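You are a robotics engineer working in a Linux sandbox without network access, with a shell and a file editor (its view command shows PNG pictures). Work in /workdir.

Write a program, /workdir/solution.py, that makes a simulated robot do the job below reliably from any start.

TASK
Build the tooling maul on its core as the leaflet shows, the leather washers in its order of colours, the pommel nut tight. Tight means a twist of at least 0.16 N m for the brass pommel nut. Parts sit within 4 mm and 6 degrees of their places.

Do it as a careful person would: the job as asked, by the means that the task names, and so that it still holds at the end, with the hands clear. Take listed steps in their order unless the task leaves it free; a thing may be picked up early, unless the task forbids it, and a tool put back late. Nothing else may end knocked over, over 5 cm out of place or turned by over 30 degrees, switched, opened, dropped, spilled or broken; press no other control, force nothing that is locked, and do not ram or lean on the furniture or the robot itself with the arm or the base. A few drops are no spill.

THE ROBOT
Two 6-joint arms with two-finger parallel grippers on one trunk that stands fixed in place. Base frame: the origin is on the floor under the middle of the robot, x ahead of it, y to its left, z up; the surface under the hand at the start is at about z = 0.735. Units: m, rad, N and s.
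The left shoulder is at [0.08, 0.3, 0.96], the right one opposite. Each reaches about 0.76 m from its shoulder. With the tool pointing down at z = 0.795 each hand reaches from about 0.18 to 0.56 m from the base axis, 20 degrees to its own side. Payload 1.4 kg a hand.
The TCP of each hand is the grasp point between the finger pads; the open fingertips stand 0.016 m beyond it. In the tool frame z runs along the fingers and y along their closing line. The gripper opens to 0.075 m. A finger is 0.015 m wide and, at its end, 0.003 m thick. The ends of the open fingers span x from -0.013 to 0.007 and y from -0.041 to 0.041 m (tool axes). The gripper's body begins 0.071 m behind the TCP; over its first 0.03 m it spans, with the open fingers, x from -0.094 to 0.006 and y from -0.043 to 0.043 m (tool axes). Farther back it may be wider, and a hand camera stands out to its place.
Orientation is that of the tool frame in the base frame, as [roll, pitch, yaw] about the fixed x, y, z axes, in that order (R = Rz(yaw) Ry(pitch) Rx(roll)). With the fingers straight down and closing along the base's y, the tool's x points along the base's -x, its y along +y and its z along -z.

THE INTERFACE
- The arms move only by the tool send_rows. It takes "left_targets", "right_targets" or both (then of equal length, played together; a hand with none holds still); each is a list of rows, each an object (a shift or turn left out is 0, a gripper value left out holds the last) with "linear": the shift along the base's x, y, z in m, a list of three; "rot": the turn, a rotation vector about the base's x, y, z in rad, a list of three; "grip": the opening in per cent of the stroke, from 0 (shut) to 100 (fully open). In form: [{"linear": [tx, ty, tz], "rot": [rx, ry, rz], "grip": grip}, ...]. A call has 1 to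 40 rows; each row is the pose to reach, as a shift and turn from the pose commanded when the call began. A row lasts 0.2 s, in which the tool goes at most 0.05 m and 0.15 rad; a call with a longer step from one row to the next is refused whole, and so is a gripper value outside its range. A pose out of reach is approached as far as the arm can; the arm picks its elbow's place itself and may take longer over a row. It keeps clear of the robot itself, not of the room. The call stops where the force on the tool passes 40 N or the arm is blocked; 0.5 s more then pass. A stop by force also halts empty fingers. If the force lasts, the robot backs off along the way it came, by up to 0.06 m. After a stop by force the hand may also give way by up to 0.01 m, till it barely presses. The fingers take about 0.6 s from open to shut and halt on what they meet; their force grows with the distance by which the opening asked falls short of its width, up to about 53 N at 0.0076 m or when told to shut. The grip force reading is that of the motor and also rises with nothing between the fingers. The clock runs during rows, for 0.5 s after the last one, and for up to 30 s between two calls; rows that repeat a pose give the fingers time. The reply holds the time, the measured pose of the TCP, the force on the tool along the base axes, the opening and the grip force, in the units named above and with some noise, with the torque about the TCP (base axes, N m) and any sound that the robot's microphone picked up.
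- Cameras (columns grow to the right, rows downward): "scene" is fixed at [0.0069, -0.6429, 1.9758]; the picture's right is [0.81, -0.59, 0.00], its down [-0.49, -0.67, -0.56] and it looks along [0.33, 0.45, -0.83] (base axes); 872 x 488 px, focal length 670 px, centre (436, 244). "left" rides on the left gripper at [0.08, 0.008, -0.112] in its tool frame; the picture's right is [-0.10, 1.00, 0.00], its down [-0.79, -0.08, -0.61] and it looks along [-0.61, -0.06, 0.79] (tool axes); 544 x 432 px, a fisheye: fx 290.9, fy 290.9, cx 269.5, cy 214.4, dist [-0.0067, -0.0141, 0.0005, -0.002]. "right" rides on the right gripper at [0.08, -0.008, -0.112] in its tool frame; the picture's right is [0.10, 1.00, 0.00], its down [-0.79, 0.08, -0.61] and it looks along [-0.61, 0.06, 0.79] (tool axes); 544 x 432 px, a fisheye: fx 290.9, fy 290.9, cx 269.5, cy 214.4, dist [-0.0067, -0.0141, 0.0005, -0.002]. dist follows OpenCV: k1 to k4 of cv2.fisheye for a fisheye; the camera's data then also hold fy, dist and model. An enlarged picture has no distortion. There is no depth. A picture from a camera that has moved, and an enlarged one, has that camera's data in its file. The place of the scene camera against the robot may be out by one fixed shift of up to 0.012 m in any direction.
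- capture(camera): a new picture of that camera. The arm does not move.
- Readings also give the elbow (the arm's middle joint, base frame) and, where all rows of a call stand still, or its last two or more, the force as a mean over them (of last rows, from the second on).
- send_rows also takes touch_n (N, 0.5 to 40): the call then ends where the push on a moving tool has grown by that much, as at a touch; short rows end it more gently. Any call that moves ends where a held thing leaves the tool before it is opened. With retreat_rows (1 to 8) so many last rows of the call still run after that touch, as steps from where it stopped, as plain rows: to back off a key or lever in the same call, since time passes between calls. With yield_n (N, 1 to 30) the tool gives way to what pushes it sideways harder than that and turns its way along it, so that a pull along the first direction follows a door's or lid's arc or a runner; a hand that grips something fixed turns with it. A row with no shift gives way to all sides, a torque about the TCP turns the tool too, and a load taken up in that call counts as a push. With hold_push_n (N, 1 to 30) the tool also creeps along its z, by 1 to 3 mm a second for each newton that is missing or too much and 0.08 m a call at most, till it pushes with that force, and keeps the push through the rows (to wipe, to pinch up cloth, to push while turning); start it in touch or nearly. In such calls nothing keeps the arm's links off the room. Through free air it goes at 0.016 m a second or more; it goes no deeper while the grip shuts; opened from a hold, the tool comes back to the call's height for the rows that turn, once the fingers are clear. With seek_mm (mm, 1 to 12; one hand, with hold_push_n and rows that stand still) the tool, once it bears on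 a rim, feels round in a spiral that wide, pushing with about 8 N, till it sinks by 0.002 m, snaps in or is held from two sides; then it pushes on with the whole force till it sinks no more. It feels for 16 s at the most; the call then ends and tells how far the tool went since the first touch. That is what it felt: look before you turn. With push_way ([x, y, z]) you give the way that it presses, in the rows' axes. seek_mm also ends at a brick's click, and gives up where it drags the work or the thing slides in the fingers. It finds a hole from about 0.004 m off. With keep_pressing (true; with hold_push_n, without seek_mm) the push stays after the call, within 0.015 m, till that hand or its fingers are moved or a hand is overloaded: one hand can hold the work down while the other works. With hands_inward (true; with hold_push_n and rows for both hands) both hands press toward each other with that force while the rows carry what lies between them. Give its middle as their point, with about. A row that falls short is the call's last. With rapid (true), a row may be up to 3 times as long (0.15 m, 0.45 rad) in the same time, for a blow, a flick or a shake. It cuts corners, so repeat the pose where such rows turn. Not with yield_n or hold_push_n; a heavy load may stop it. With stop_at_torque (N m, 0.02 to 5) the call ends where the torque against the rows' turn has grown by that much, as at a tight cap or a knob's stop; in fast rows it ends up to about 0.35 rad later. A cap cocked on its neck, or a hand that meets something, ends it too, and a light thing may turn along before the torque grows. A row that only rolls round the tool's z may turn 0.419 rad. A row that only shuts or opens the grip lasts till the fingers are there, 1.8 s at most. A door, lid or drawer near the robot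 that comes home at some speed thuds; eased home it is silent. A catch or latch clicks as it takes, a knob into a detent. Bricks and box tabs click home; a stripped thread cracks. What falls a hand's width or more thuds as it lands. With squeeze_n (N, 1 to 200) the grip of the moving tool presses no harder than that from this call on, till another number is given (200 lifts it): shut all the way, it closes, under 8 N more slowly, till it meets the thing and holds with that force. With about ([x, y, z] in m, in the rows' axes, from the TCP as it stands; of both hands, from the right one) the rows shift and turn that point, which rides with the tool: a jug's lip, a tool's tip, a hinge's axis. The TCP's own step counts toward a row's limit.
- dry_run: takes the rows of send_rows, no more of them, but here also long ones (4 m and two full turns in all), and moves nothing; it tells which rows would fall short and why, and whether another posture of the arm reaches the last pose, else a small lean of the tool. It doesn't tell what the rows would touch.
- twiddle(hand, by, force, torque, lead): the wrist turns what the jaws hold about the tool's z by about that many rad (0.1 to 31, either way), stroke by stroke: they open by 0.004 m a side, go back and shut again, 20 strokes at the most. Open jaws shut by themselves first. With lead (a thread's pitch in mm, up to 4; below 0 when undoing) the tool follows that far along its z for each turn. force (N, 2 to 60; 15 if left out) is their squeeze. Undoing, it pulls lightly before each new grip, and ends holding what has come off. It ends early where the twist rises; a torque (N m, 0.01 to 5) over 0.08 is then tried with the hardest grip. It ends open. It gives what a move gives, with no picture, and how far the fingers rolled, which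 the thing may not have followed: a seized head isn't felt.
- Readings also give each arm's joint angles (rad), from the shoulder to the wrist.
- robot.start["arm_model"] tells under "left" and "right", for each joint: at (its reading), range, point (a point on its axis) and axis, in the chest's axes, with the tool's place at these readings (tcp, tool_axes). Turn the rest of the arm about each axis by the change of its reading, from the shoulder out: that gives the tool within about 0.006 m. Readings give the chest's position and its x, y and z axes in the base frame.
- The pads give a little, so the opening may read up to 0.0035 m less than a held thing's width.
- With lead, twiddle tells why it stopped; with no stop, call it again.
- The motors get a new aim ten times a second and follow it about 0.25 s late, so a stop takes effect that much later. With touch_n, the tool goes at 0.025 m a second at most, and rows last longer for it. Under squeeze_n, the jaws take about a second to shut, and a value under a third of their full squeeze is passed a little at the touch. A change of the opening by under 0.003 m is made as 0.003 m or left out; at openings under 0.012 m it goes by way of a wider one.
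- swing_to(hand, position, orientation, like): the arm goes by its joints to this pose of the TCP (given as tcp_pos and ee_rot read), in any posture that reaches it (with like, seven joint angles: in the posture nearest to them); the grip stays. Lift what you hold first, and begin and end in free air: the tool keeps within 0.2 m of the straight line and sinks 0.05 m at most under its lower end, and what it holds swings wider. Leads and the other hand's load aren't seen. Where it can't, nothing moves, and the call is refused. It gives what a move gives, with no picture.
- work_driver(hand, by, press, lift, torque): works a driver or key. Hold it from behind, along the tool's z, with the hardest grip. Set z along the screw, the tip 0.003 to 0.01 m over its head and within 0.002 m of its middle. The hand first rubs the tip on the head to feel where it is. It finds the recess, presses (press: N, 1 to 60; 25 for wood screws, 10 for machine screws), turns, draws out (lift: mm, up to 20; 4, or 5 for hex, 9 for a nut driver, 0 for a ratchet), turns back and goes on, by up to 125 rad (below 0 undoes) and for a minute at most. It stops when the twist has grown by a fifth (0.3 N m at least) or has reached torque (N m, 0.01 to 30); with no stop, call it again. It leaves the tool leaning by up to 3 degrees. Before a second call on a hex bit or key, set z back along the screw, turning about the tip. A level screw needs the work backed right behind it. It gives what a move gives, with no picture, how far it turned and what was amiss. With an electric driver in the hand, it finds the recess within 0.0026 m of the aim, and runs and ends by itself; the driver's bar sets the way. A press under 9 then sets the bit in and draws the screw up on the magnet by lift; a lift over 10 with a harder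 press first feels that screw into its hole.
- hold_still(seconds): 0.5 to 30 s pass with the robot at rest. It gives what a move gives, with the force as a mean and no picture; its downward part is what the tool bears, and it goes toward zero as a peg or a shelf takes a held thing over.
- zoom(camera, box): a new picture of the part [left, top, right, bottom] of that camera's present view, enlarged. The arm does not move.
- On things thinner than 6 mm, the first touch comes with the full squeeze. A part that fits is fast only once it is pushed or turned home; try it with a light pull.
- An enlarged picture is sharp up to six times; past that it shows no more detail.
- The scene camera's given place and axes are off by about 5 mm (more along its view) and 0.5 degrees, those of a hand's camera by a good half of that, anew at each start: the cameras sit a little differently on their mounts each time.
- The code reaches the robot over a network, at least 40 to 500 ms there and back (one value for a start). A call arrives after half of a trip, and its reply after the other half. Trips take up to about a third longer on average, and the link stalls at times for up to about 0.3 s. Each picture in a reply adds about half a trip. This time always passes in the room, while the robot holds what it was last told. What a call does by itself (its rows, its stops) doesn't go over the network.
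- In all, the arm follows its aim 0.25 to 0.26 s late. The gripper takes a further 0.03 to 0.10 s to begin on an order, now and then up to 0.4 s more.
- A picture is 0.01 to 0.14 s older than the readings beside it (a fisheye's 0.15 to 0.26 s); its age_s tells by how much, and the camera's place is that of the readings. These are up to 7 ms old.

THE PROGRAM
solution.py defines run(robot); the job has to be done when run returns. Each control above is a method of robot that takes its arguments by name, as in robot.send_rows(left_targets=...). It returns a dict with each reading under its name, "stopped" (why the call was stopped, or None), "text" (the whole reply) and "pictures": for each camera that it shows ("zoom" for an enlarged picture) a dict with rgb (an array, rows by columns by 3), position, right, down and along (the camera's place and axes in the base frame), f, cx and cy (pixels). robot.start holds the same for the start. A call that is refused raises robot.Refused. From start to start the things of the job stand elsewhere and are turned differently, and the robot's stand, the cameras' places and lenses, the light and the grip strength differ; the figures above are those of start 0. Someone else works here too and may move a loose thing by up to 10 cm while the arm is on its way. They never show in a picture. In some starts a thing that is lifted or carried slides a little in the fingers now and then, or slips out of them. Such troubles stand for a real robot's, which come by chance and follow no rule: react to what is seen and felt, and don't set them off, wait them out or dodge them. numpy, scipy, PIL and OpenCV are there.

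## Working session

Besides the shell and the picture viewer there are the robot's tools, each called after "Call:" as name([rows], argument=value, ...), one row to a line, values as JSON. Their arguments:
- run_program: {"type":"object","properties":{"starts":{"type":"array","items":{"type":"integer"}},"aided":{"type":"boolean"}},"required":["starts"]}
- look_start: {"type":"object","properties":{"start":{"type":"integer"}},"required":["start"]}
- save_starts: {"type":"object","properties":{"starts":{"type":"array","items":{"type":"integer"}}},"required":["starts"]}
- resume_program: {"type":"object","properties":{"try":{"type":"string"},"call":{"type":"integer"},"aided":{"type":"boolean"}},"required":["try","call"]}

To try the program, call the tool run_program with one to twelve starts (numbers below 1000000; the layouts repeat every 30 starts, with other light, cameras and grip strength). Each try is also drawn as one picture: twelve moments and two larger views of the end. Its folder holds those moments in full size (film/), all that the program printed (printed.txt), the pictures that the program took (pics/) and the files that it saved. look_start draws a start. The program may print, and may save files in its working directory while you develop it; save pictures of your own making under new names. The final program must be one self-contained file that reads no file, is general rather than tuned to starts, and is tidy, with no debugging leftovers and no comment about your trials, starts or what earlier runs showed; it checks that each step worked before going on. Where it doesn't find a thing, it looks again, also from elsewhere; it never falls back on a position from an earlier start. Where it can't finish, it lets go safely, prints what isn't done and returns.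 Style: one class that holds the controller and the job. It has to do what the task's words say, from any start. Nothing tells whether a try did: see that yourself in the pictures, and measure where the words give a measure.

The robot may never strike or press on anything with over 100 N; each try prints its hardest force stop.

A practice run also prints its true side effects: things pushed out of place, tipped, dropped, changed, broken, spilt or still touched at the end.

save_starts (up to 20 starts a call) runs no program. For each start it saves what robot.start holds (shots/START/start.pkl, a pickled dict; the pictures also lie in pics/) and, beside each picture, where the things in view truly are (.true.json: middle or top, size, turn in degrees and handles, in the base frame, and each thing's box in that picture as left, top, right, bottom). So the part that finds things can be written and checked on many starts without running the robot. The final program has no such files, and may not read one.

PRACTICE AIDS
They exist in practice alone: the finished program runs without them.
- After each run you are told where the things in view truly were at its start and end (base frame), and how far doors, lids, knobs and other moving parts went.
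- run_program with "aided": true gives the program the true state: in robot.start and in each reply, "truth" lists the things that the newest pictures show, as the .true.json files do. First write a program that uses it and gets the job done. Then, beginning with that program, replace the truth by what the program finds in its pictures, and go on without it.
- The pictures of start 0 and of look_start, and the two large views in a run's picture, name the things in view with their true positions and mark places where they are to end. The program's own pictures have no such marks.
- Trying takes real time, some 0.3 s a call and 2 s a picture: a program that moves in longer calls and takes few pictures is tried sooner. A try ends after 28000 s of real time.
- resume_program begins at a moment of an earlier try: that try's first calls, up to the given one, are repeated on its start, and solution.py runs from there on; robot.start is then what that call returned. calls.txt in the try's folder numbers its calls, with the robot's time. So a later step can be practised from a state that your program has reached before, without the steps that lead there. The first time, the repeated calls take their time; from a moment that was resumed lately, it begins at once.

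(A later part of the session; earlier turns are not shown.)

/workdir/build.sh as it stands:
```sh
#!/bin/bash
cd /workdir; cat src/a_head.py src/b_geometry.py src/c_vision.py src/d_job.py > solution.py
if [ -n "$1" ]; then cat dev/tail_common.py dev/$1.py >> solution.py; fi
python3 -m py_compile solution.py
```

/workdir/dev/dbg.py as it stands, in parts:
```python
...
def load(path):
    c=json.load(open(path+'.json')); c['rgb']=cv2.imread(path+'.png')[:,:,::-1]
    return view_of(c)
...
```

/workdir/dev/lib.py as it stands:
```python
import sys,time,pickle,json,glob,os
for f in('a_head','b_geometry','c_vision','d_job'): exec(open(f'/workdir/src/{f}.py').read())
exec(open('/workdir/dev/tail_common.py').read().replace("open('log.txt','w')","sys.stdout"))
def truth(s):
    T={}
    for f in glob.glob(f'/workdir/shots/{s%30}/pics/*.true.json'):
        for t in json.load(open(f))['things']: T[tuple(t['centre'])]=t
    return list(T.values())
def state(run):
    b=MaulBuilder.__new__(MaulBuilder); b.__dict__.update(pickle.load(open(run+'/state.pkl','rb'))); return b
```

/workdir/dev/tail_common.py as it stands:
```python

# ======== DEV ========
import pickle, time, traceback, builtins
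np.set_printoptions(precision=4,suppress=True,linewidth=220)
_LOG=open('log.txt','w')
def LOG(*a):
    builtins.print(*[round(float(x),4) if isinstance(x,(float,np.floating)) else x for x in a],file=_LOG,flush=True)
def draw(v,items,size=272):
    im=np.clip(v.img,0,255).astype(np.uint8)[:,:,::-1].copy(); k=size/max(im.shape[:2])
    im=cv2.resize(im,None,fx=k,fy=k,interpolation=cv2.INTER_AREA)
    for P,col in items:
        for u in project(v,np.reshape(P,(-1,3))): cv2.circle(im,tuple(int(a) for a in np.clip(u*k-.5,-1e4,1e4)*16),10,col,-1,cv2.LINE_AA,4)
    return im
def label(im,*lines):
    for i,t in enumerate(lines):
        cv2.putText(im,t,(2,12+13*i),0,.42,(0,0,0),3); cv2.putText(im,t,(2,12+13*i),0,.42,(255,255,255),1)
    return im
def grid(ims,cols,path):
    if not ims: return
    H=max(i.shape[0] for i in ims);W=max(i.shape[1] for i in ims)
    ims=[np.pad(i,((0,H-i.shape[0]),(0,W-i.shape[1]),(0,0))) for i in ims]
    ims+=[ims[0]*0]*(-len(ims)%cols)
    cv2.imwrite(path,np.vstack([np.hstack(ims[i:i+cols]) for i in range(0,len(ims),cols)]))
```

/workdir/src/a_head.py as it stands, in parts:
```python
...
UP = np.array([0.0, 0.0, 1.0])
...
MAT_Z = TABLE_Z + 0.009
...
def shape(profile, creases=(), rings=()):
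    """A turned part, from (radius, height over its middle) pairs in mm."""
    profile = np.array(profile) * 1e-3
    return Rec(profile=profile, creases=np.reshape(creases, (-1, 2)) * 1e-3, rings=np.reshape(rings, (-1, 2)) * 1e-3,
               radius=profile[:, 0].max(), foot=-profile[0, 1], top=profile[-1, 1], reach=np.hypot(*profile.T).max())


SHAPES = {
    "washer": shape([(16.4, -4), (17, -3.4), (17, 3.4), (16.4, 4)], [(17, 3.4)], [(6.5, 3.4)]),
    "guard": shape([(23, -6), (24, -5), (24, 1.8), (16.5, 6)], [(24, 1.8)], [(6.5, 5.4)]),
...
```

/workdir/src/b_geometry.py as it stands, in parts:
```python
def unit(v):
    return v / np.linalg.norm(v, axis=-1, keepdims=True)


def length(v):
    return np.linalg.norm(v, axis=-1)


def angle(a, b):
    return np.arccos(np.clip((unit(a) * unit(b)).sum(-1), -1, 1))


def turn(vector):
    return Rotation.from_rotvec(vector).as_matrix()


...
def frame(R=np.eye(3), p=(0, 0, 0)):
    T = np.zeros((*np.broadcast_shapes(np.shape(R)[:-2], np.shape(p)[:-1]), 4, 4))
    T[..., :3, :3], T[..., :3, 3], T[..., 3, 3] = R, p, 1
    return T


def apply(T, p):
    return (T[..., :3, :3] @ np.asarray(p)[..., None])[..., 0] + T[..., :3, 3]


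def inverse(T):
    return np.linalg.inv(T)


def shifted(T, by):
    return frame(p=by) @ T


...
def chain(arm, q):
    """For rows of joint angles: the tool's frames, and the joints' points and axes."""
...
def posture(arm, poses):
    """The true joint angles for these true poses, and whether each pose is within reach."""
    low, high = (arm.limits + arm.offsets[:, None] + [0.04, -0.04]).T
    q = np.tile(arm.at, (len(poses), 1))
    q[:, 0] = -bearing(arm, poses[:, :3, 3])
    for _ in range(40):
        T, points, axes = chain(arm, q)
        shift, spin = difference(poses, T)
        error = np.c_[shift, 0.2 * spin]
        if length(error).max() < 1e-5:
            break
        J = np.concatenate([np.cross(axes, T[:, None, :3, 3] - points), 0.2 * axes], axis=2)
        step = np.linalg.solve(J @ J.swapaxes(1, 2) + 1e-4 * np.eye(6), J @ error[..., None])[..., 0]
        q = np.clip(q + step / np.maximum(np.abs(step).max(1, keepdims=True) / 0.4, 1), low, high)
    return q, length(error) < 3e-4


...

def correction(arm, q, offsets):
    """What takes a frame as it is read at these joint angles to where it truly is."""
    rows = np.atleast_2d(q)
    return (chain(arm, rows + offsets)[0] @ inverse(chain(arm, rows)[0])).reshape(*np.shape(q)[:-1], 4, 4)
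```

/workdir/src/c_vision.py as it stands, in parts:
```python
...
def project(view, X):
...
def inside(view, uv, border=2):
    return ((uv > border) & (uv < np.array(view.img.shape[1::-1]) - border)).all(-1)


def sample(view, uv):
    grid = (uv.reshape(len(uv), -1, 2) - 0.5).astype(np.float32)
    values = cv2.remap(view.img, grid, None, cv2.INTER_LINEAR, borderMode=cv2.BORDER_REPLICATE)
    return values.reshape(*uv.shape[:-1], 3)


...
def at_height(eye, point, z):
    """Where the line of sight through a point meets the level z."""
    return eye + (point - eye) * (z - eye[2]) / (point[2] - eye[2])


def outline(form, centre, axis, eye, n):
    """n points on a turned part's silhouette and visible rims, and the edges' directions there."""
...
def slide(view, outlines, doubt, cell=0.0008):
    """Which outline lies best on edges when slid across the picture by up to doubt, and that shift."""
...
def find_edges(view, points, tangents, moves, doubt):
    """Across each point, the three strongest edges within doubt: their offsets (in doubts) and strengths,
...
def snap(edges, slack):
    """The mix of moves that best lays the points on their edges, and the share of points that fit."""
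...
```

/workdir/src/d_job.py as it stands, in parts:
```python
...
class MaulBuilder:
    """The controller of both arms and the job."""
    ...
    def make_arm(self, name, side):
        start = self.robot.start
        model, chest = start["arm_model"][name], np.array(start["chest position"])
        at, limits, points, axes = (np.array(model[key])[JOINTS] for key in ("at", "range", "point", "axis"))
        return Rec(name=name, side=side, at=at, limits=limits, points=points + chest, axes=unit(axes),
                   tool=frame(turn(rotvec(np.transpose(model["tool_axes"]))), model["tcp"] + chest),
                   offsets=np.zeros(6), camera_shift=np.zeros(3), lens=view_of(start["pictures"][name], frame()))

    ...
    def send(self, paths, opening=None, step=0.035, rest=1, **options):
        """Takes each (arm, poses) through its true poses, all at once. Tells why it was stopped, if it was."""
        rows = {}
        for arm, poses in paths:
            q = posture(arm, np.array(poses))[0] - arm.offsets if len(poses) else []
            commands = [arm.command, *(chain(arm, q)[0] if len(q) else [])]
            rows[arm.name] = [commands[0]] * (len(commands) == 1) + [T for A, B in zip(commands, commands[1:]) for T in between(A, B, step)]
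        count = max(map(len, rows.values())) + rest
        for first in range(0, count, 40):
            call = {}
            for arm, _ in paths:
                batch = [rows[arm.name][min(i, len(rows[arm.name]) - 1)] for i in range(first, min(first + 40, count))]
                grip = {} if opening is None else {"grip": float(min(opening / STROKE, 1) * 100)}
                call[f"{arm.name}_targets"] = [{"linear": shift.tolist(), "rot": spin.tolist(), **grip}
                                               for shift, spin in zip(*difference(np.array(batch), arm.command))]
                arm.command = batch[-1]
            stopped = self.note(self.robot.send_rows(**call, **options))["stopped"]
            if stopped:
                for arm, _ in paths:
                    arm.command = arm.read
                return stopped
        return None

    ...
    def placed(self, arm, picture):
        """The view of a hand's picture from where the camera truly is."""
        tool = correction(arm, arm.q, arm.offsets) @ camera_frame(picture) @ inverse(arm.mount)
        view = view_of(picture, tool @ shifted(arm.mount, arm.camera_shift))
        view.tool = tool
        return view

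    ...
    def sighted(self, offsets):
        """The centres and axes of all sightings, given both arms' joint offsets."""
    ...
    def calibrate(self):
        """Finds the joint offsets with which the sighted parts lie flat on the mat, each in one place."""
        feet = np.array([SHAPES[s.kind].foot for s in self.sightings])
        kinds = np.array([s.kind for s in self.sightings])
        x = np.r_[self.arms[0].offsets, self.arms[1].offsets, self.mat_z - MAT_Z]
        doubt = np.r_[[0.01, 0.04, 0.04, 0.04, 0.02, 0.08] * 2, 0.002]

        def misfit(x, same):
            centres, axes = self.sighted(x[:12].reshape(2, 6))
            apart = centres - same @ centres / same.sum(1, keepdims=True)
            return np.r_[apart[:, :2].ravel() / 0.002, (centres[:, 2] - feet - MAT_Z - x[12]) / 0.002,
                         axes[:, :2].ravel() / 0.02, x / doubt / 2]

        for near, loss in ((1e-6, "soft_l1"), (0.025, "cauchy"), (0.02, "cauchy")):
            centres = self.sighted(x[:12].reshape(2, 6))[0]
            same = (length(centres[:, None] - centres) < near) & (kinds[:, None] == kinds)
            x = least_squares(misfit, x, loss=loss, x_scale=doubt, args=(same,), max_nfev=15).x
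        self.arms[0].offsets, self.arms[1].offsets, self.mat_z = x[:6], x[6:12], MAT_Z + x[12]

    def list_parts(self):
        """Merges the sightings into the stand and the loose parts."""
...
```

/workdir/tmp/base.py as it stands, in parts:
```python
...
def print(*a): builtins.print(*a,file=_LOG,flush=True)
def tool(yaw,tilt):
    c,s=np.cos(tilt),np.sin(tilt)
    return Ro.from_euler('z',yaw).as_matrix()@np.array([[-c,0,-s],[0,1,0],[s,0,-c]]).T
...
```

```bash
cd /workdir; cat > dev/cal2.py <<'E'
exec(open('/workdir/dev/lib.py').read())
np.set_printoptions(precision=1,suppress=True,linewidth=250,formatter={'float':'{:5.1f}'.format})
G={'dq':[.06]*6,'sc':[.02],'rot':[.006]*3,'tool':[.02]*3,'base':[.02]*3,'brot':[.02]*2,'sag':[1e-9,.004,.004,.01,.01,.01],'gain':[.02]*6,'hyst':[.01]*6}
MODELS=sys.argv[1].split(',')
for run in sys.argv[2:]:
    b=state(run); T=truth(int(run.split('start')[1])); P=np.array([t['centre'] for t in T])
    C,A=b.sighted([a.offsets for a in b.arms])
    print(run,'mat',round(b.mat_z,4))
    for arm in b.arms:
        S=[];Y=[]
        for s,c,a in zip(b.sightings,C,A):
            j=length(P-c).argmin()
            if s.arm is arm and length(P[j]-c)<.05 and s.kind=='washer' and T[j]['tilt']<1 and s.score>.6 and T[j]['name'].startswith(s.name): S.append(s);Y.append(P[j])
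        Y=np.array(Y); q=np.array([s.q for s in S]); c=np.array([s.read[:3,3] for s in S]); ax=np.array([s.read[:3,2] for s in S]); eye=np.array([s.eye for s in S])
        W=np.array([arm.at]+[w[1] for w in b.wide_views if w[0] is arm]); k=length(q[:,None]-W[1:]).argmin(1); sg=np.tanh((W[k+1]-W[k])/.02)
        Tt,Pj,Aj=chain(arm,q)
        com=[(Pj[:,1]+Pj[:,2])/2,(Pj[:,2]+Pj[:,3])/2,Pj[:,4],(Pj[:,5]+Tt[:,:3,3])/2]; ms=[1.4,1.,.7,.7]; first=[1,2,3,5]
        tq=np.array([sum(m*(np.cross(cc-Pj[:,j],[0,0,-9.81])*Aj[:,j]).sum(1) for cc,m,f in zip(com,ms,first) if f>=j) for j in range(6)]).T
        for name in MODELS:
            keys=['dq','sc']+[k for k in name.split('+') if k]; pr=np.concatenate([G[k] for k in keys]); cut=np.cumsum([len(G[k]) for k in keys])[:-1]
            def un(x): return {**{k:np.zeros(len(v)) for k,v in G.items()},**dict(zip(keys,np.split(x*pr,cut)))}
            def f(x,show=False):
                d=un(x)
                E=frame(turn(np.r_[d['brot'],0]),d['base'])@correction(arm,q,d['dq']+d['sag']*tq+d['gain']*(q-arm.at)+d['hyst']*sg); Rt=Tt[:,:3,:3]; Rm=Rt@turn(d['rot'])@Rt.swapaxes(1,2)
                p=apply(E,eye+Rt@d['tool']+(Rm@((c-eye)*(1+d['sc']))[...,None])[...,0]); a=(E[:,:3,:3]@Rm@ax[...,None])[...,0]
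                if show: return p-Y,a[:,:2]
                return np.r_[(p-Y).ravel()/.001,a[:,:2].ravel()/.004,x]
            x=least_squares(f,np.zeros(len(pr)),loss='soft_l1').x; e,a=f(x,True); d=un(x)
            print(' ',arm.name[0],name.ljust(10),len(S),'res',np.median(abs(e),0)*1.48e3,np.degrees(np.median(abs(a),0))*14.8,*[f"{k}{np.degrees(d[k]) if k in('dq','rot','brot','hyst') else d[k]*1e3}" for k in keys])
E
python3 dev/cal2.py ,tool,base,gain,hyst,base+tool runs/011_start{0,6,10}
```

```text
runs/011_start0 mat 0.74
  l            35 res [  0.8   1.8   0.8] [  0.8   1.2] dq[ -0.2  -0.3   0.3  -0.1  -0.0   1.3] sc[-14.9]
  l tool       35 res [  0.9   1.0   0.7] [  1.0   1.3] dq[ -0.2   0.2  -0.2  -0.1  -0.0   1.3] sc[-12.8] tool[  3.0  -0.7  -1.9]
  l base       35 res [  0.8   1.7   1.0] [  0.9   1.2] dq[  0.2  -0.5   1.2  -0.8   0.0   1.5] sc[-15.0] base[  1.9   3.2   2.8]
  l gain       35 res [  0.9   0.7   0.5] [  0.7   1.6] dq[ -0.1  -0.3   0.4  -0.3  -0.1   1.2] sc[-16.6] gain[ -9.5  -1.3  -4.3  -5.3  -9.9  -6.0]
  l hyst       35 res [  0.8   1.0   0.6] [  1.1   1.6] dq[ -0.2  -0.2   0.3  -0.2  -0.1   1.1] sc[-16.2] hyst[ -0.2   0.0   0.1   0.1  -0.1  -0.1]
  l base+tool  35 res [  0.4   0.8   0.7] [  0.8   1.4] dq[  0.0  -0.1   0.7  -0.7  -0.0   1.4] sc[-14.4] base[  2.9   2.1   2.2] tool[  3.1  -1.2  -1.4]
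  r            18 res [  3.3   3.7   2.4] [  2.1   1.7] dq[ -0.5   1.9  -2.3   4.0   0.5   4.3] sc[ -3.9]
  r tool       18 res [  3.4   3.6   2.4] [  1.8   1.7] dq[ -0.4   1.9  -2.4   4.1   0.5   4.4] sc[ -4.1] tool[  0.6  -0.4   0.4]
  r base       18 res [  0.8   1.5   0.7] [  1.4   2.1] dq[  0.7  -0.1   0.8   2.9   0.7   4.9] sc[-15.8] base[ 14.8  -6.5   0.4]
  r gain       18 res [  2.3   0.6   0.9] [  3.4   2.0] dq[ -0.2   2.0  -2.3   3.3   0.4   4.4] sc[-14.5] gain[-26.6 -35.2 -13.6  -9.1 -22.6   1.2]
  r hyst       18 res [  2.6   2.0   1.5] [  3.6   2.9] dq[ -0.3   2.1  -2.5   3.9   0.6   4.5] sc[ -8.8] hyst[ -0.3  -0.2   0.0   0.1  -0.2  -0.2]
  r base+tool  18 res [  0.8   0.5   1.1] [  1.6   1.8] dq[  0.3   0.1   0.3   3.2   0.5   4.6] sc[-13.9] base[ 16.4  -5.4  -3.3] tool[  2.4   2.5  -4.0]
runs/011_start6 mat 0.7371
  l            24 res [  1.2   0.7   1.2] [  1.5   3.7] dq[  0.1  -0.5   0.3  -0.1   1.0   5.4] sc[-15.3]
  l tool       24 res [  0.7   0.9   0.8] [  1.4   3.5] dq[  0.1  -0.1  -0.0  -0.1   1.0   5.5] sc[-14.1] tool[  2.0   0.1  -1.2]
  l base       24 res [  0.8   0.6   0.8] [  1.3   3.7] dq[  0.6  -0.2   0.3  -0.4   1.1   5.8] sc[-13.3] base[ -1.2   4.1   1.9]
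  l gain       24 res [  1.0   0.7   0.6] [  1.7   3.7] dq[  0.0  -0.7   0.6  -0.2   1.0   5.5] sc[-15.0] gain[  5.1  -5.1 -10.0  -8.1 -14.4  -1.0]
  l hyst       24 res [  0.9   0.7   1.0] [  2.3   3.4] dq[  0.0  -0.5   0.3  -0.1   1.0   5.3] sc[-15.2] hyst[ -0.0   0.0   0.1   0.1  -0.1  -0.2]
  l base+tool  24 res [  0.5   0.5   0.7] [  1.2   3.6] dq[  0.5   0.0  -0.1  -0.2   1.1   5.8] sc[-12.9] base[ -1.2   3.4   0.0] tool[  1.2   0.2  -1.7]
  r            39 res [  1.4   1.1   1.8] [  1.2   1.6] dq[ -0.4  -0.5   0.3  -0.6   0.2   6.8] sc[-20.6]
  r tool       39 res [  1.0   0.9   1.1] [  1.3   1.6] dq[ -0.2   0.0   0.3  -1.1   0.2   7.0] sc[-17.9] tool[  1.9  -0.8  -3.9]
  r base       39 res [  0.9   0.5   0.6] [  1.5   1.6] dq[  0.2   0.3   0.3  -1.3   0.3   7.2] sc[-15.6] base[ -3.8  -5.1   4.9]
  r gain       39 res [  0.9   0.6   0.8] [  1.5   1.7] dq[ -0.5  -0.8   0.6  -0.6   0.2   6.9] sc[-18.2] gain[  5.5   0.7  -8.9 -12.0  -7.3  -2.9]
  r hyst       39 res [  1.1   0.7   2.0] [  1.2   1.9] dq[ -0.5  -0.6   0.4  -0.5   0.2   6.7] sc[-19.4] hyst[  0.0   0.0  -0.0   0.0  -0.1   0.1]
  r base+tool  39 res [  0.5   0.6   0.8] [  1.4   1.7] dq[  0.2   0.4  -0.3  -0.9   0.3   7.3] sc[-15.0] base[ -4.0  -4.1   0.1] tool[  0.5  -1.2  -3.8]
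runs/011_start10 mat 0.738
  l            31 res [  2.5   2.9   3.7] [  1.0   3.3] dq[ -0.4  -2.6   3.1  -4.0  -1.4   0.9] sc[-24.0]
  l tool       31 res [  1.5   2.6   2.0] [  1.0   3.4] dq[ -0.3  -1.3   1.9  -4.1  -1.4   0.8] sc[-19.0] tool[  6.2  -1.7  -4.7]
  l base       31 res [  0.8   0.9   0.8] [  1.3   2.7] dq[ -0.0  -0.4   1.0  -4.4  -1.2   1.4] sc[-12.9] base[-13.5   4.3   5.9]
  l gain       31 res [  0.9   1.4   1.7] [  1.7   2.8] dq[ -0.5  -3.1   3.6  -3.9  -1.3   1.3] sc[-17.9] gain[ 24.1  11.2 -13.3 -17.2 -13.2  -3.3]
  l hyst       31 res [  2.0   2.0   3.7] [  1.5   2.4] dq[ -0.4  -2.8   3.3  -4.1  -1.4   0.7] sc[-22.7] hyst[  0.2  -0.0   0.0   0.1  -0.1   0.0]
  l base+tool  31 res [  0.7   0.4   0.8] [  1.1   3.1] dq[  0.1  -0.1   0.7  -4.4  -1.2   1.5] sc[-12.6] base[-13.3   3.5   8.3] tool[  2.8   1.0   1.4]
  r            30 res [  2.6   2.8   2.0] [  1.1   3.8] dq[ -1.1   1.8  -2.3   4.1  -0.9   3.0] sc[ -3.8]
  r tool       30 res [  2.2   2.5   1.8] [  1.1   2.8] dq[ -0.7   1.6  -2.3   4.3  -0.8   3.4] sc[ -3.7] tool[  0.6  -2.7   1.0]
  r base       30 res [  0.7   0.9   1.0] [  1.2   1.9] dq[ -0.1  -0.3   0.7   3.2  -0.9   3.5] sc[-13.6] base[ 14.4  -5.1   0.2]
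  r gain       30 res [  2.0   0.8   1.2] [  3.9   3.7] dq[ -0.8   1.9  -2.4   3.5  -0.9   3.0] sc[-14.0] gain[-25.5 -34.8 -14.2  -7.8  -8.0  -5.0]
  r hyst       30 res [  1.6   1.5   2.1] [  1.9   2.5] dq[ -0.9   2.1  -2.5   4.0  -0.9   3.1] sc[ -9.0] hyst[ -0.3  -0.3  -0.0   0.1  -0.0  -0.3]
  r base+tool  30 res [  0.6   0.4   1.2] [  1.0   2.1] dq[ -0.3  -0.1   0.2   3.5  -0.9   3.4] sc[-13.8] base[ 15.2  -3.9  -3.1] tool[  1.5   0.5  -2.7]
```

```bash
cd /workdir
python3 - <<'E'
p='/workdir/src/b_geometry.py'; s=open(p).read()
i=s.index('def correction')
s=s[:i]+'''def correction(arm, q, offsets):
    """What takes a frame as it is read at these joint angles to where it truly is.

    The offsets are those of the six joints, and that of the tool's place in the starting posture."""
    rows = np.vstack([arm.at, q])
    true, read = chain(arm, rows + offsets[:6])[0], chain(arm, rows)[0]
    true[:, :3, 3] += offsets[6:] + read[0, :3, 3] - true[0, :3, 3]
    return (true @ inverse(read))[1:].reshape(*np.shape(q)[:-1], 4, 4)

'''
s=s.replace('''    """The true joint angles for these true poses, and whether each pose is within reach."""
    low, high = (arm.limits + arm.offsets[:, None] + [0.04, -0.04]).T
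''','''    """The joint readings at these true poses, and whether each pose is within reach."""
    low, high = (arm.limits + [0.04, -0.04]).T
    poses = shifted(poses, base_shift(arm, arm.offsets) * -1)
''').replace("T, points, axes = chain(arm, q)\n        shift","T, points, axes = chain(arm, q + arm.offsets[:6])\n        shift")
i=s.index('def correction')
s=s[:i]+'''def base_shift(arm, offsets):
    """An arm's offsets are those of its six joints, and that of the tool's place in the starting posture."""
    return offsets[6:] + arm.tool[:3, 3] - chain(arm, arm.at[None] + offsets[:6])[0][0, :3, 3]


def correction(arm, q, offsets):
    """What takes a frame as it is read at these joint angles to where it truly is."""
    rows = np.atleast_2d(q)
    true = shifted(chain(arm, rows + offsets[:6])[0], base_shift(arm, offsets))
    return (true @ inverse(chain(arm, rows)[0])).reshape(*np.shape(q)[:-1], 4, 4)

'''
s=s.replace("base_shift(arm, arm.offsets) * -1","-base_shift(arm, arm.offsets)")
open(p,'w').write(s)
p='/workdir/src/d_job.py'; s=open(p).read()
s=s.replace("offsets=np.zeros(6)","offsets=np.zeros(9)").replace("posture(arm, np.array(poses))[0] - arm.offsets if","posture(arm, np.array(poses))[0] if")
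s=s.replace("x[:12].reshape(2, 6)","x[:18].reshape(2, 9)").replace("x[12]","x[18]").replace("x[:6], x[6:12],","x[:9], x[9:18],")
s=s.replace("[0.01, 0.04, 0.04, 0.04, 0.02, 0.08] * 2, 0.002]","[0.005, 0.008, 0.008, 0.05, 0.02, 0.08, 0.003, 0.003, 0.003] * 2, 0.001]")
open(p,'w').write(s)
p='/workdir/src/a_head.py'; s=open(p).read()
s=s.replace("shape([(16.4, -4), (17, -3.4), (17, 3.4), (16.4, 4)], [(17, 3.4)], [(6.5, 3.4)])","shape([(16.2, -3.95), (16.78, -3.35), (16.78, 3.35), (16.2, 3.95)], [(16.78, 3.35)], [(6.42, 3.35)])")
open(p,'w').write(s)
E
cat > dev/dims.py <<'E'
exec(open('/workdir/dev/lib.py').read())
np.set_printoptions(precision=1,suppress=True,linewidth=250,formatter={'float':'{:5.1f}'.format})
def zooms(run,b):
    out=[]
    for f in sorted(glob.glob(run+'/pics/*zoom*.json')):
        c=json.load(open(f))
        if 'position' not in c: continue
        arm,q,w=min(b.wide_views,key=lambda w:length(np.array(w[2]['position'])-c['position']))
        if length(np.array(w['position'])-c['position'])>.005: continue
        c['rgb']=cv2.imread(f[:-5]+'.png')[:,:,::-1]; arm.q=q
        out.append(b.placed(arm,c))
    return out
if __name__=='__main__':
  ALL=[]
  for run in sys.argv[1:]:
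    b=state(run); T=truth(int(run.split('start')[1])); P=np.array([t['centre'] for t in T])
    for s in b.sightings:
        if s.kind=='washer': s.read[:3,3]=s.eye+(s.read[:3,3]-s.eye)*.987
    for a in b.arms: a.offsets=np.zeros(9)
    b.mat_z=MAT_Z; S=b.sightings; b.sightings=[s for s in S if s.kind=='washer' and s.score>.6]
    b.calibrate(); b.calibrate(); b.sightings=S; b.list_parts()
    print(run,b.mat_z,*[(np.degrees(a.offsets[:6]),a.offsets[6:]*1e3) for a in b.arms])
    E=np.array([p.centre-P[length(P-p.centre).argmin()] for p in b.parts]); E=E[length(E)<.02]; print(' err mean',E.mean(0)*1e3,'std',E.std(0)*1e3)
    C,A=b.sighted([a.offsets for a in b.arms])
    for k in('guard','head','stand','nut'): print(k,[((c-[0,0,b.mat_z])*1e3).round(1).tolist() for s,c in zip(S,C) if s.kind==k])
    b.robot=None; pickle.dump(dict(b.__dict__),open(run+'/state.pkl2','wb'))
E
ls runs/011_start0/pics | head -8; python3 dev/dims.py runs/011_start{0,6,10}
```

```text
000_left.json
000_left.png
000_right.json
000_right.png
000_scene.json
000_scene.png
002_zoom.json
002_zoom.png
runs/011_start0 0.7437027481749979 (array([  0.3,  -0.3,   1.0,  -0.7,  -0.0,   1.5]), array([  0.9,   1.1,   1.1])) (array([  0.3,   0.1,   0.5,   3.2,   0.4,   4.9]), array([ -0.9,  -1.1,   1.6]))
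 err mean [  1.2   0.1   0.1] std [  0.7   0.7   0.8]
guard [[374.7, -315.5, 6.1], [374.9, -311.0, 5.7], [376.4, -312.8, 6.8], [923.5, 420.6, -4.0]]
head [[519.2, 171.8, 34.1], [520.0, 169.5, 35.1], [519.5, 172.1, 34.5]]
stand [[498.2, -42.7, 12.1], [500.8, -42.5, 13.3], [500.5, -44.4, 13.4]]
nut [[676.1, 306.7, 5.4], [329.1, -157.4, 6.3], [469.1, 299.6, -12.8]]
runs/011_start6 0.7436803318014283 (array([  0.4,  -0.1,   0.2,  -0.4,   1.0,   5.7]), array([ -0.7,  -0.2,   1.3])) (array([  0.2,   0.3,   0.3,  -1.3,   0.2,   7.2]), array([  0.7,   0.2,   1.7]))
 err mean [  0.9   0.2  -0.3] std [  0.9   0.6   0.6]
guard [[624.0, -180.1, 4.8], [626.0, -180.7, 6.0], [625.0, -180.8, 6.3], [626.6, -180.9, 6.1], [626.0, -181.6, 5.8]]
head [[473.7, 83.1, 34.7], [476.1, 83.6, 35.3]]
stand [[499.6, -45.7, 11.8], [500.4, -41.0, 12.7], [500.5, -44.0, 13.5]]
nut [[318.9, 104.4, 5.2], [320.6, 107.6, 7.4]]
runs/011_start10 0.74367119520528 (array([ -0.0,  -0.2,   0.9,  -4.3,  -1.3,   1.4]), array([  0.6,   0.6,   1.0])) (array([  0.2,  -0.3,   0.7,   3.2,  -0.9,   3.6]), array([ -0.6,  -0.6,   2.2]))
 err mean [  1.0   0.9  -0.3] std [  0.7   0.5   0.5]
guard [[337.3, -108.3, 5.7], [336.3, -106.8, 6.5], [337.5, -107.4, 6.1], [337.1, -106.5, 5.7], [338.3, -106.5, 8.2], [338.6, -105.9, 8.0]]
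head [[576.7, 282.4, 33.4], [578.3, 283.7, 35.1], [579.3, 284.9, 32.9]]
stand [[498.2, -45.6, 11.4], [497.3, -43.9, 11.8], [500.0, -40.8, 13.3], [500.0, -43.0, 14.6]]
nut [[638.9, 229.1, 28.2], [398.3, 8.9, 11.0]]
```

```bash
cd /workdir; cat > dev/dims2.py <<'E'
import sys; A=sys.argv[1:]; __name__='x'
exec(open('/workdir/dev/dims.py').read())
M={
'washer':(lambda R,h,c,r:shape([(R-c,-h),(R,-h+c),(R,h-c),(R-c,h)],[(R,h-c)],[(r,h-c)]),[16.78,3.95,.6,6.42]),
'guard':(lambda R,z1,rb,r,h:shape([(R-1,-h),(R,1-h),(R,z1),(rb,h)],[(R,z1)],[(r,h-.6)]),[24,1.8,16.5,6.5,6]),
'head':(lambda R,h,c,r:shape([(R-c,-h),(R,-h+c),(R,h-c),(R-c,h)],[(R,h-c)],[(r,h-.6)]),[27.25,33,2,6.5]),
'stand':(lambda R,h,c,r,z:shape([(R,-h),(R,h-c),(R-c,h)],rings=[(r,z)]),[51,11,1.5,25,14]),
'nut':(lambda R,z0,z1,r2,z2,z3,z4:shape([(R-.8,-z0),(R,.8-z0),(R,z1),(r2,z2),(10,z3),(4,z4)]),[18,10,5.9,16.8,7.3,10.3,11.6]),
}
kind=A[0]; mk,p=M[kind]; p=np.array(p,float)
if len(A)>1: p=np.array(eval(A[1]),float)
NUT={0:[.331,-.158],6:[.32,.106],10:None}
V=[]
for s in(0,6,10):
    run=f'runs/011_start{s}'; b=MaulBuilder.__new__(MaulBuilder); b.__dict__.update(pickle.load(open(run+'/state.pkl2','rb')))
    Z=zooms(run,b)
    cs=[q.centre[:2] for q in b.parts+[b.stand] if q.kind==kind and angle(q.axis,UP)<.1 and q.centre[0]<.8][:3]
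    if kind=='nut': cs=[NUT[s]] if s==0 else []
    for c in cs:
        c=np.r_[c,b.mat_z+mk(*p).foot]
        for v in Z:
            if inside(v,project(v,outline(mk(*p),c,UP,v.pos,20)[0])).all() and (c-v.pos)@v.R[:,2]>.1 and v.f/length(c-v.pos)>2500:
                V.append([v,c+slide(v,[outline(mk(*p),c,UP,v.pos,64)],.005)[1],c])
print(len(V))
for reach in [.003,.002,.002,.0015,.001,.001,.0007,.0005,.0004,.0004,.0004]:
    E=[]; n=len(p)
    for i,(v,c,c0) in enumerate(V):
        P,Tn=outline(mk(*p),c,UP,v.pos,200)
        mv=[]
        for k in range(n):
            d=p.copy(); d[k]+=1e-3; m=(outline(mk(*d),c+UP*(mk(*d).foot-mk(*p).foot),UP,v.pos,200)[0]-P)*1e6; m[length(m)>30]=0; mv.append(m)
        ray=unit(c-v.pos); a=unit(np.cross(ray,[1,0,0.])); bb=np.cross(ray,a)
        o,s,J=find_edges(v,P,Tn,mv+[a,bb],reach); JJ=np.zeros((len(J),n+2*len(V))); JJ[:,:n]=J[:,:n]; JJ[:,n+2*i:n+2*i+2]=J[:,n:]; E.append((o,s,JJ))
    x,sc=snap(E,[.005]*(n+2*len(V))); f0=mk(*p).foot; p+=x[:n]*1e3
    for i,w in enumerate(V):
        v,c,c0=w; ray=unit(c-v.pos); a=unit(np.cross(ray,[1,0,0.])); bb=np.cross(ray,a); c=c+x[n+2*i]*a+x[n+2*i+1]*bb+UP*(mk(*p).foot-f0)
        w[1]=at_height(v.pos,c,.7437+mk(*p).foot)
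print(kind,p.round(2).tolist(),round(sc,2),[(w[1][:2]*1e3).round(1).tolist() for w in V][:8])
grid([draw(v,[(outline(mk(*p),c,UP,v.pos,80)[0],(0,255,0))],400) for v,c,_ in V[:8]],4,f'tmp/d_{kind}.png')
E
for k in washer guard head stand nut; do python3 dev/dims2.py $k; done; python3 -c "
import cv2,numpy as np
cv2.imwrite('tmp/z.png',np.vstack([cv2.imread(f'tmp/d_{k}.png')[:400] for k in('guard','head','stand','nut')]))"
```

```text
45
washer [16.76, 4.04, 0.59, 6.43] 0.66 [[464.4, 305.7], [464.6, 302.8], [466.0, 304.9], [466.3, 303.6], [466.0, 303.3], [465.9, 305.4], [530.4, -377.8], [530.7, -372.6]]
22
guard [23.98, 1.93, 16.79, 6.47, 6.02] 0.64 [[374.7, -315.5], [374.7, -315.4], [374.8, -311.0], [374.8, -311.1], [376.9, -312.9], [376.9, -312.7], [622.3, -180.8], [622.2, -180.9]]
13
head [27.47, 32.98, 2.01, 6.37] 0.52 [[521.9, 170.0], [521.4, 168.5], [521.7, 169.3], [475.1, 83.7], [475.3, 81.2], [476.1, 82.1], [477.7, 82.6], [578.6, 283.9]]
25
stand [51.83, 9.71, 0.98, 25.05, 14.4] 0.53 [[500.2, -46.2], [499.1, -43.9], [500.0, -40.2], [504.1, -39.7], [503.9, -40.1], [501.4, -41.7], [503.0, -44.9], [502.6, -42.8]]
5
nut [17.99, 10.99, 4.85, 13.73, 9.31, 10.3, 11.6] 0.63 [[329.2, -164.3], [328.7, -159.4], [331.2, -160.3], [331.2, -160.2], [331.2, -160.2]]
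```

View /workdir/tmp/z.png

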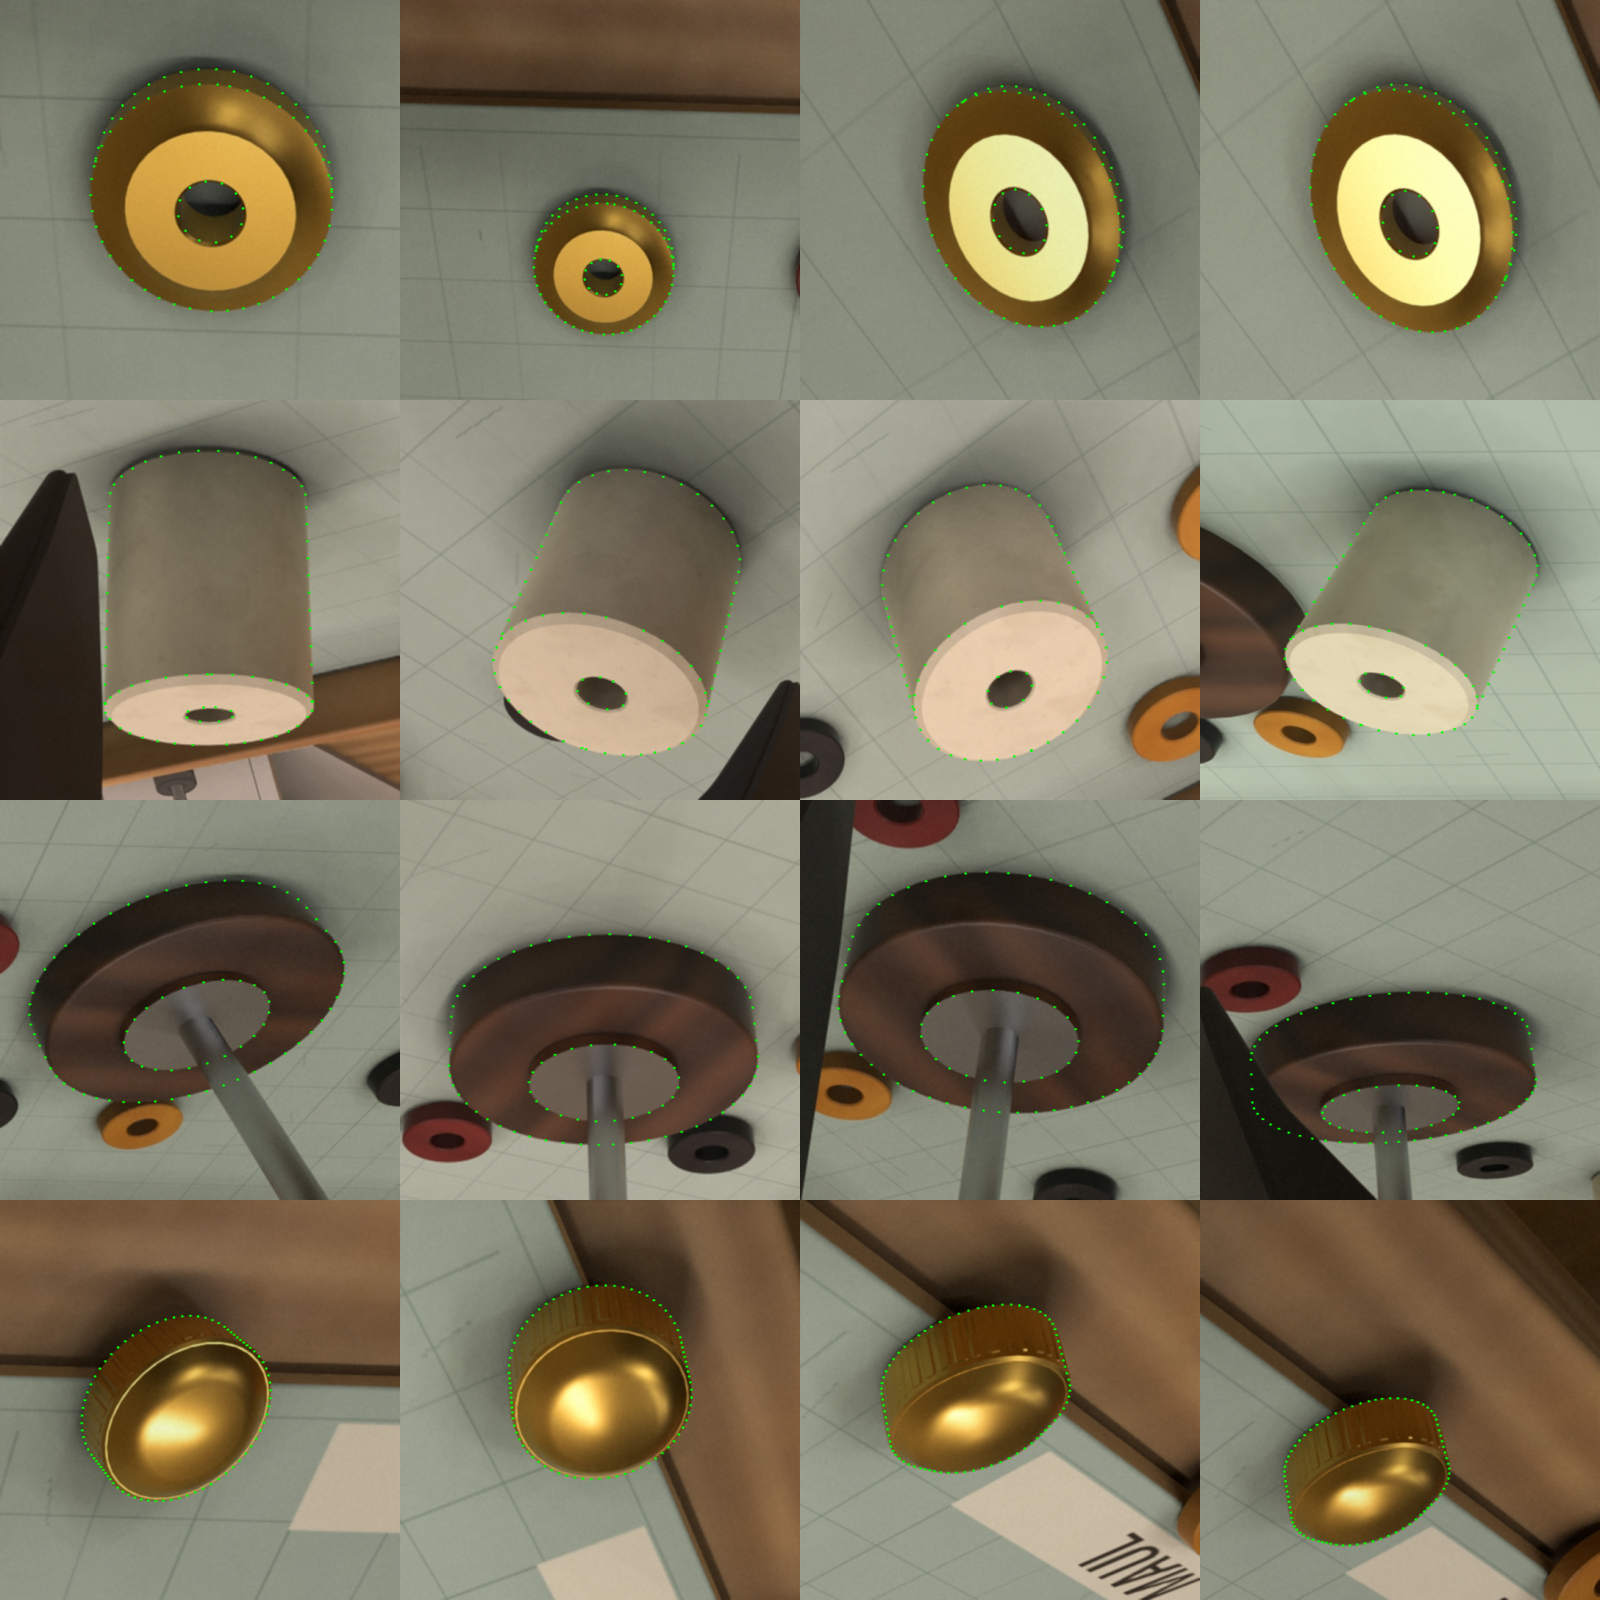

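```bash
cd /workdir
cat src/a_head.py | sed -n 20,60p; cat > dev/mat_study.py <<'E'
import sys; A=sys.argv[1:]; __name__='x'
exec(open('/workdir/dev/dims.py').read())
ims=[]
for s in(0,6,10):
    run=f'runs/011_start{s}'; b=MaulBuilder.__new__(MaulBuilder); b.__dict__.update(pickle.load(open(run+'/state.pkl2','rb')))
    xs,ys=np.arange(0.1,.9,.002),np.arange(-.6,.6,.002)
    plane=np.dstack([*np.meshgrid(xs,ys),np.full((len(ys),len(xs)),b.mat_z)])
    row=[]
    for arm,q,pic in b.wide_views[:4]:
        arm.q=q; v=b.placed(arm,pic); uv=project(v,plane); im=sample(v,uv)*inside(v,uv)[...,None]
        row.append(im.astype(np.uint8)[:,:,::-1])
    ims+=row
grid([cv2.resize(i,None,fx=.8,fy=.8) for i in ims],6,'tmp/z.png')
E
python3 dev/mat_study.py
```

```text
HALF_HANDLE = ["black", "burgundy", "tan", "tan", "tan", "burgundy", "black", "tan"]
LEAFLET = ["head", "guard", *HALF_HANDLE, *HALF_HANDLE[::-1], "nut"]
LEATHERS = {"black": (0.08, 0.11), "burgundy": (0.63, 0.13), "tan": (0.38, 0.75)}  # log R/G, log G/B


def shape(profile, creases=(), rings=()):
    """A turned part, from (radius, height over its middle) pairs in mm."""
    profile = np.array(profile) * 1e-3
    return Rec(profile=profile, creases=np.reshape(creases, (-1, 2)) * 1e-3, rings=np.reshape(rings, (-1, 2)) * 1e-3,
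               radius=profile[:, 0].max(), foot=-profile[0, 1], top=profile[-1, 1], reach=np.hypot(*profile.T).max())


SHAPES = {
    "washer": shape([(16.2, -3.95), (16.78, -3.35), (16.78, 3.35), (16.2, 3.95)], [(16.78, 3.35)], [(6.42, 3.35)]),
    "guard": shape([(23, -6), (24, -5), (24, 1.8), (16.5, 6)], [(24, 1.8)], [(6.5, 5.4)]),
    "head": shape([(25.2, -33), (27.25, -31), (27.25, 31), (25.2, 33)], [(27.25, 31)], [(6.5, 32.4)]),
    "nut": shape([(17.2, -10), (18, -9.2), (18, 5.9), (16.8, 7.3), (10, 10.3), (4, 11.6)]),
    "stand": shape([(51, -11), (51, 9.5), (49.5, 11)], rings=[(25, 14)]),
}

# The outer edge of a finger as its hand's camera sees it: x, distance from the pad, z.
FINGER_EDGE = np.array([(6, 0.3, 16.5), (6, 2.2, 16.4), (6, 3.2, 14.8), (6, 7.5, -10.5), (6, 16.3, -32.4)]) * 1e-3

# Balls that fill a finger (x, distance from the pad, z, radius) and the rest of a hand (x, y, z, radius).
FINGER_BALLS = np.array([(1, 1, 11, 5), (-2, 2, 2, 7), (-5, 4, -12, 10), (-10, 8, -30, 15), (-16, 10, -52, 20)]) * 1e-3
HAND_BALLS = np.array([*((x, y, -89, 20) for x in (-76, -44, -12) for y in (-25, 0, 25)),
                       (-44, 0, -130, 42), (-44, 0, -170, 42), (35, 0, -125, 18), (83, 0, -116, 20)]) * 1e-3

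# What to look for in a wide picture: the shapes, the height and radii of their rims, and how many at most.
CLUES = [(("washer", "guard", "nut"), 0.007, (0.0065, 0.017), 14), (("guard",), 0.007, (0.024,), 2),
         (("nut",), 0.012, (0.018,), 2), (("head",), 0.066, (0.0065, 0.026), 2), (("stand",), 0.022, (0.025, 0.05), 1)]

# Poses of the left hand for looking over the mat (x, y, z, yaw, tilt); the right hand mirrors them.
LOOKOUTS = [(0.33, 0.3, 0.93, 0.0, 0.2), (0.33, 0.25, 0.93, -1.0, 0.2), (0.33, 0.3, 0.87, -0.4, 0.55),
            (0.5, 0.3, 0.9, -0.5, 0.25), (0.38, 0.14, 0.98, -0.6, 0.3), (0.45, 0.36, 0.88, 0.4, 0.3)]
```

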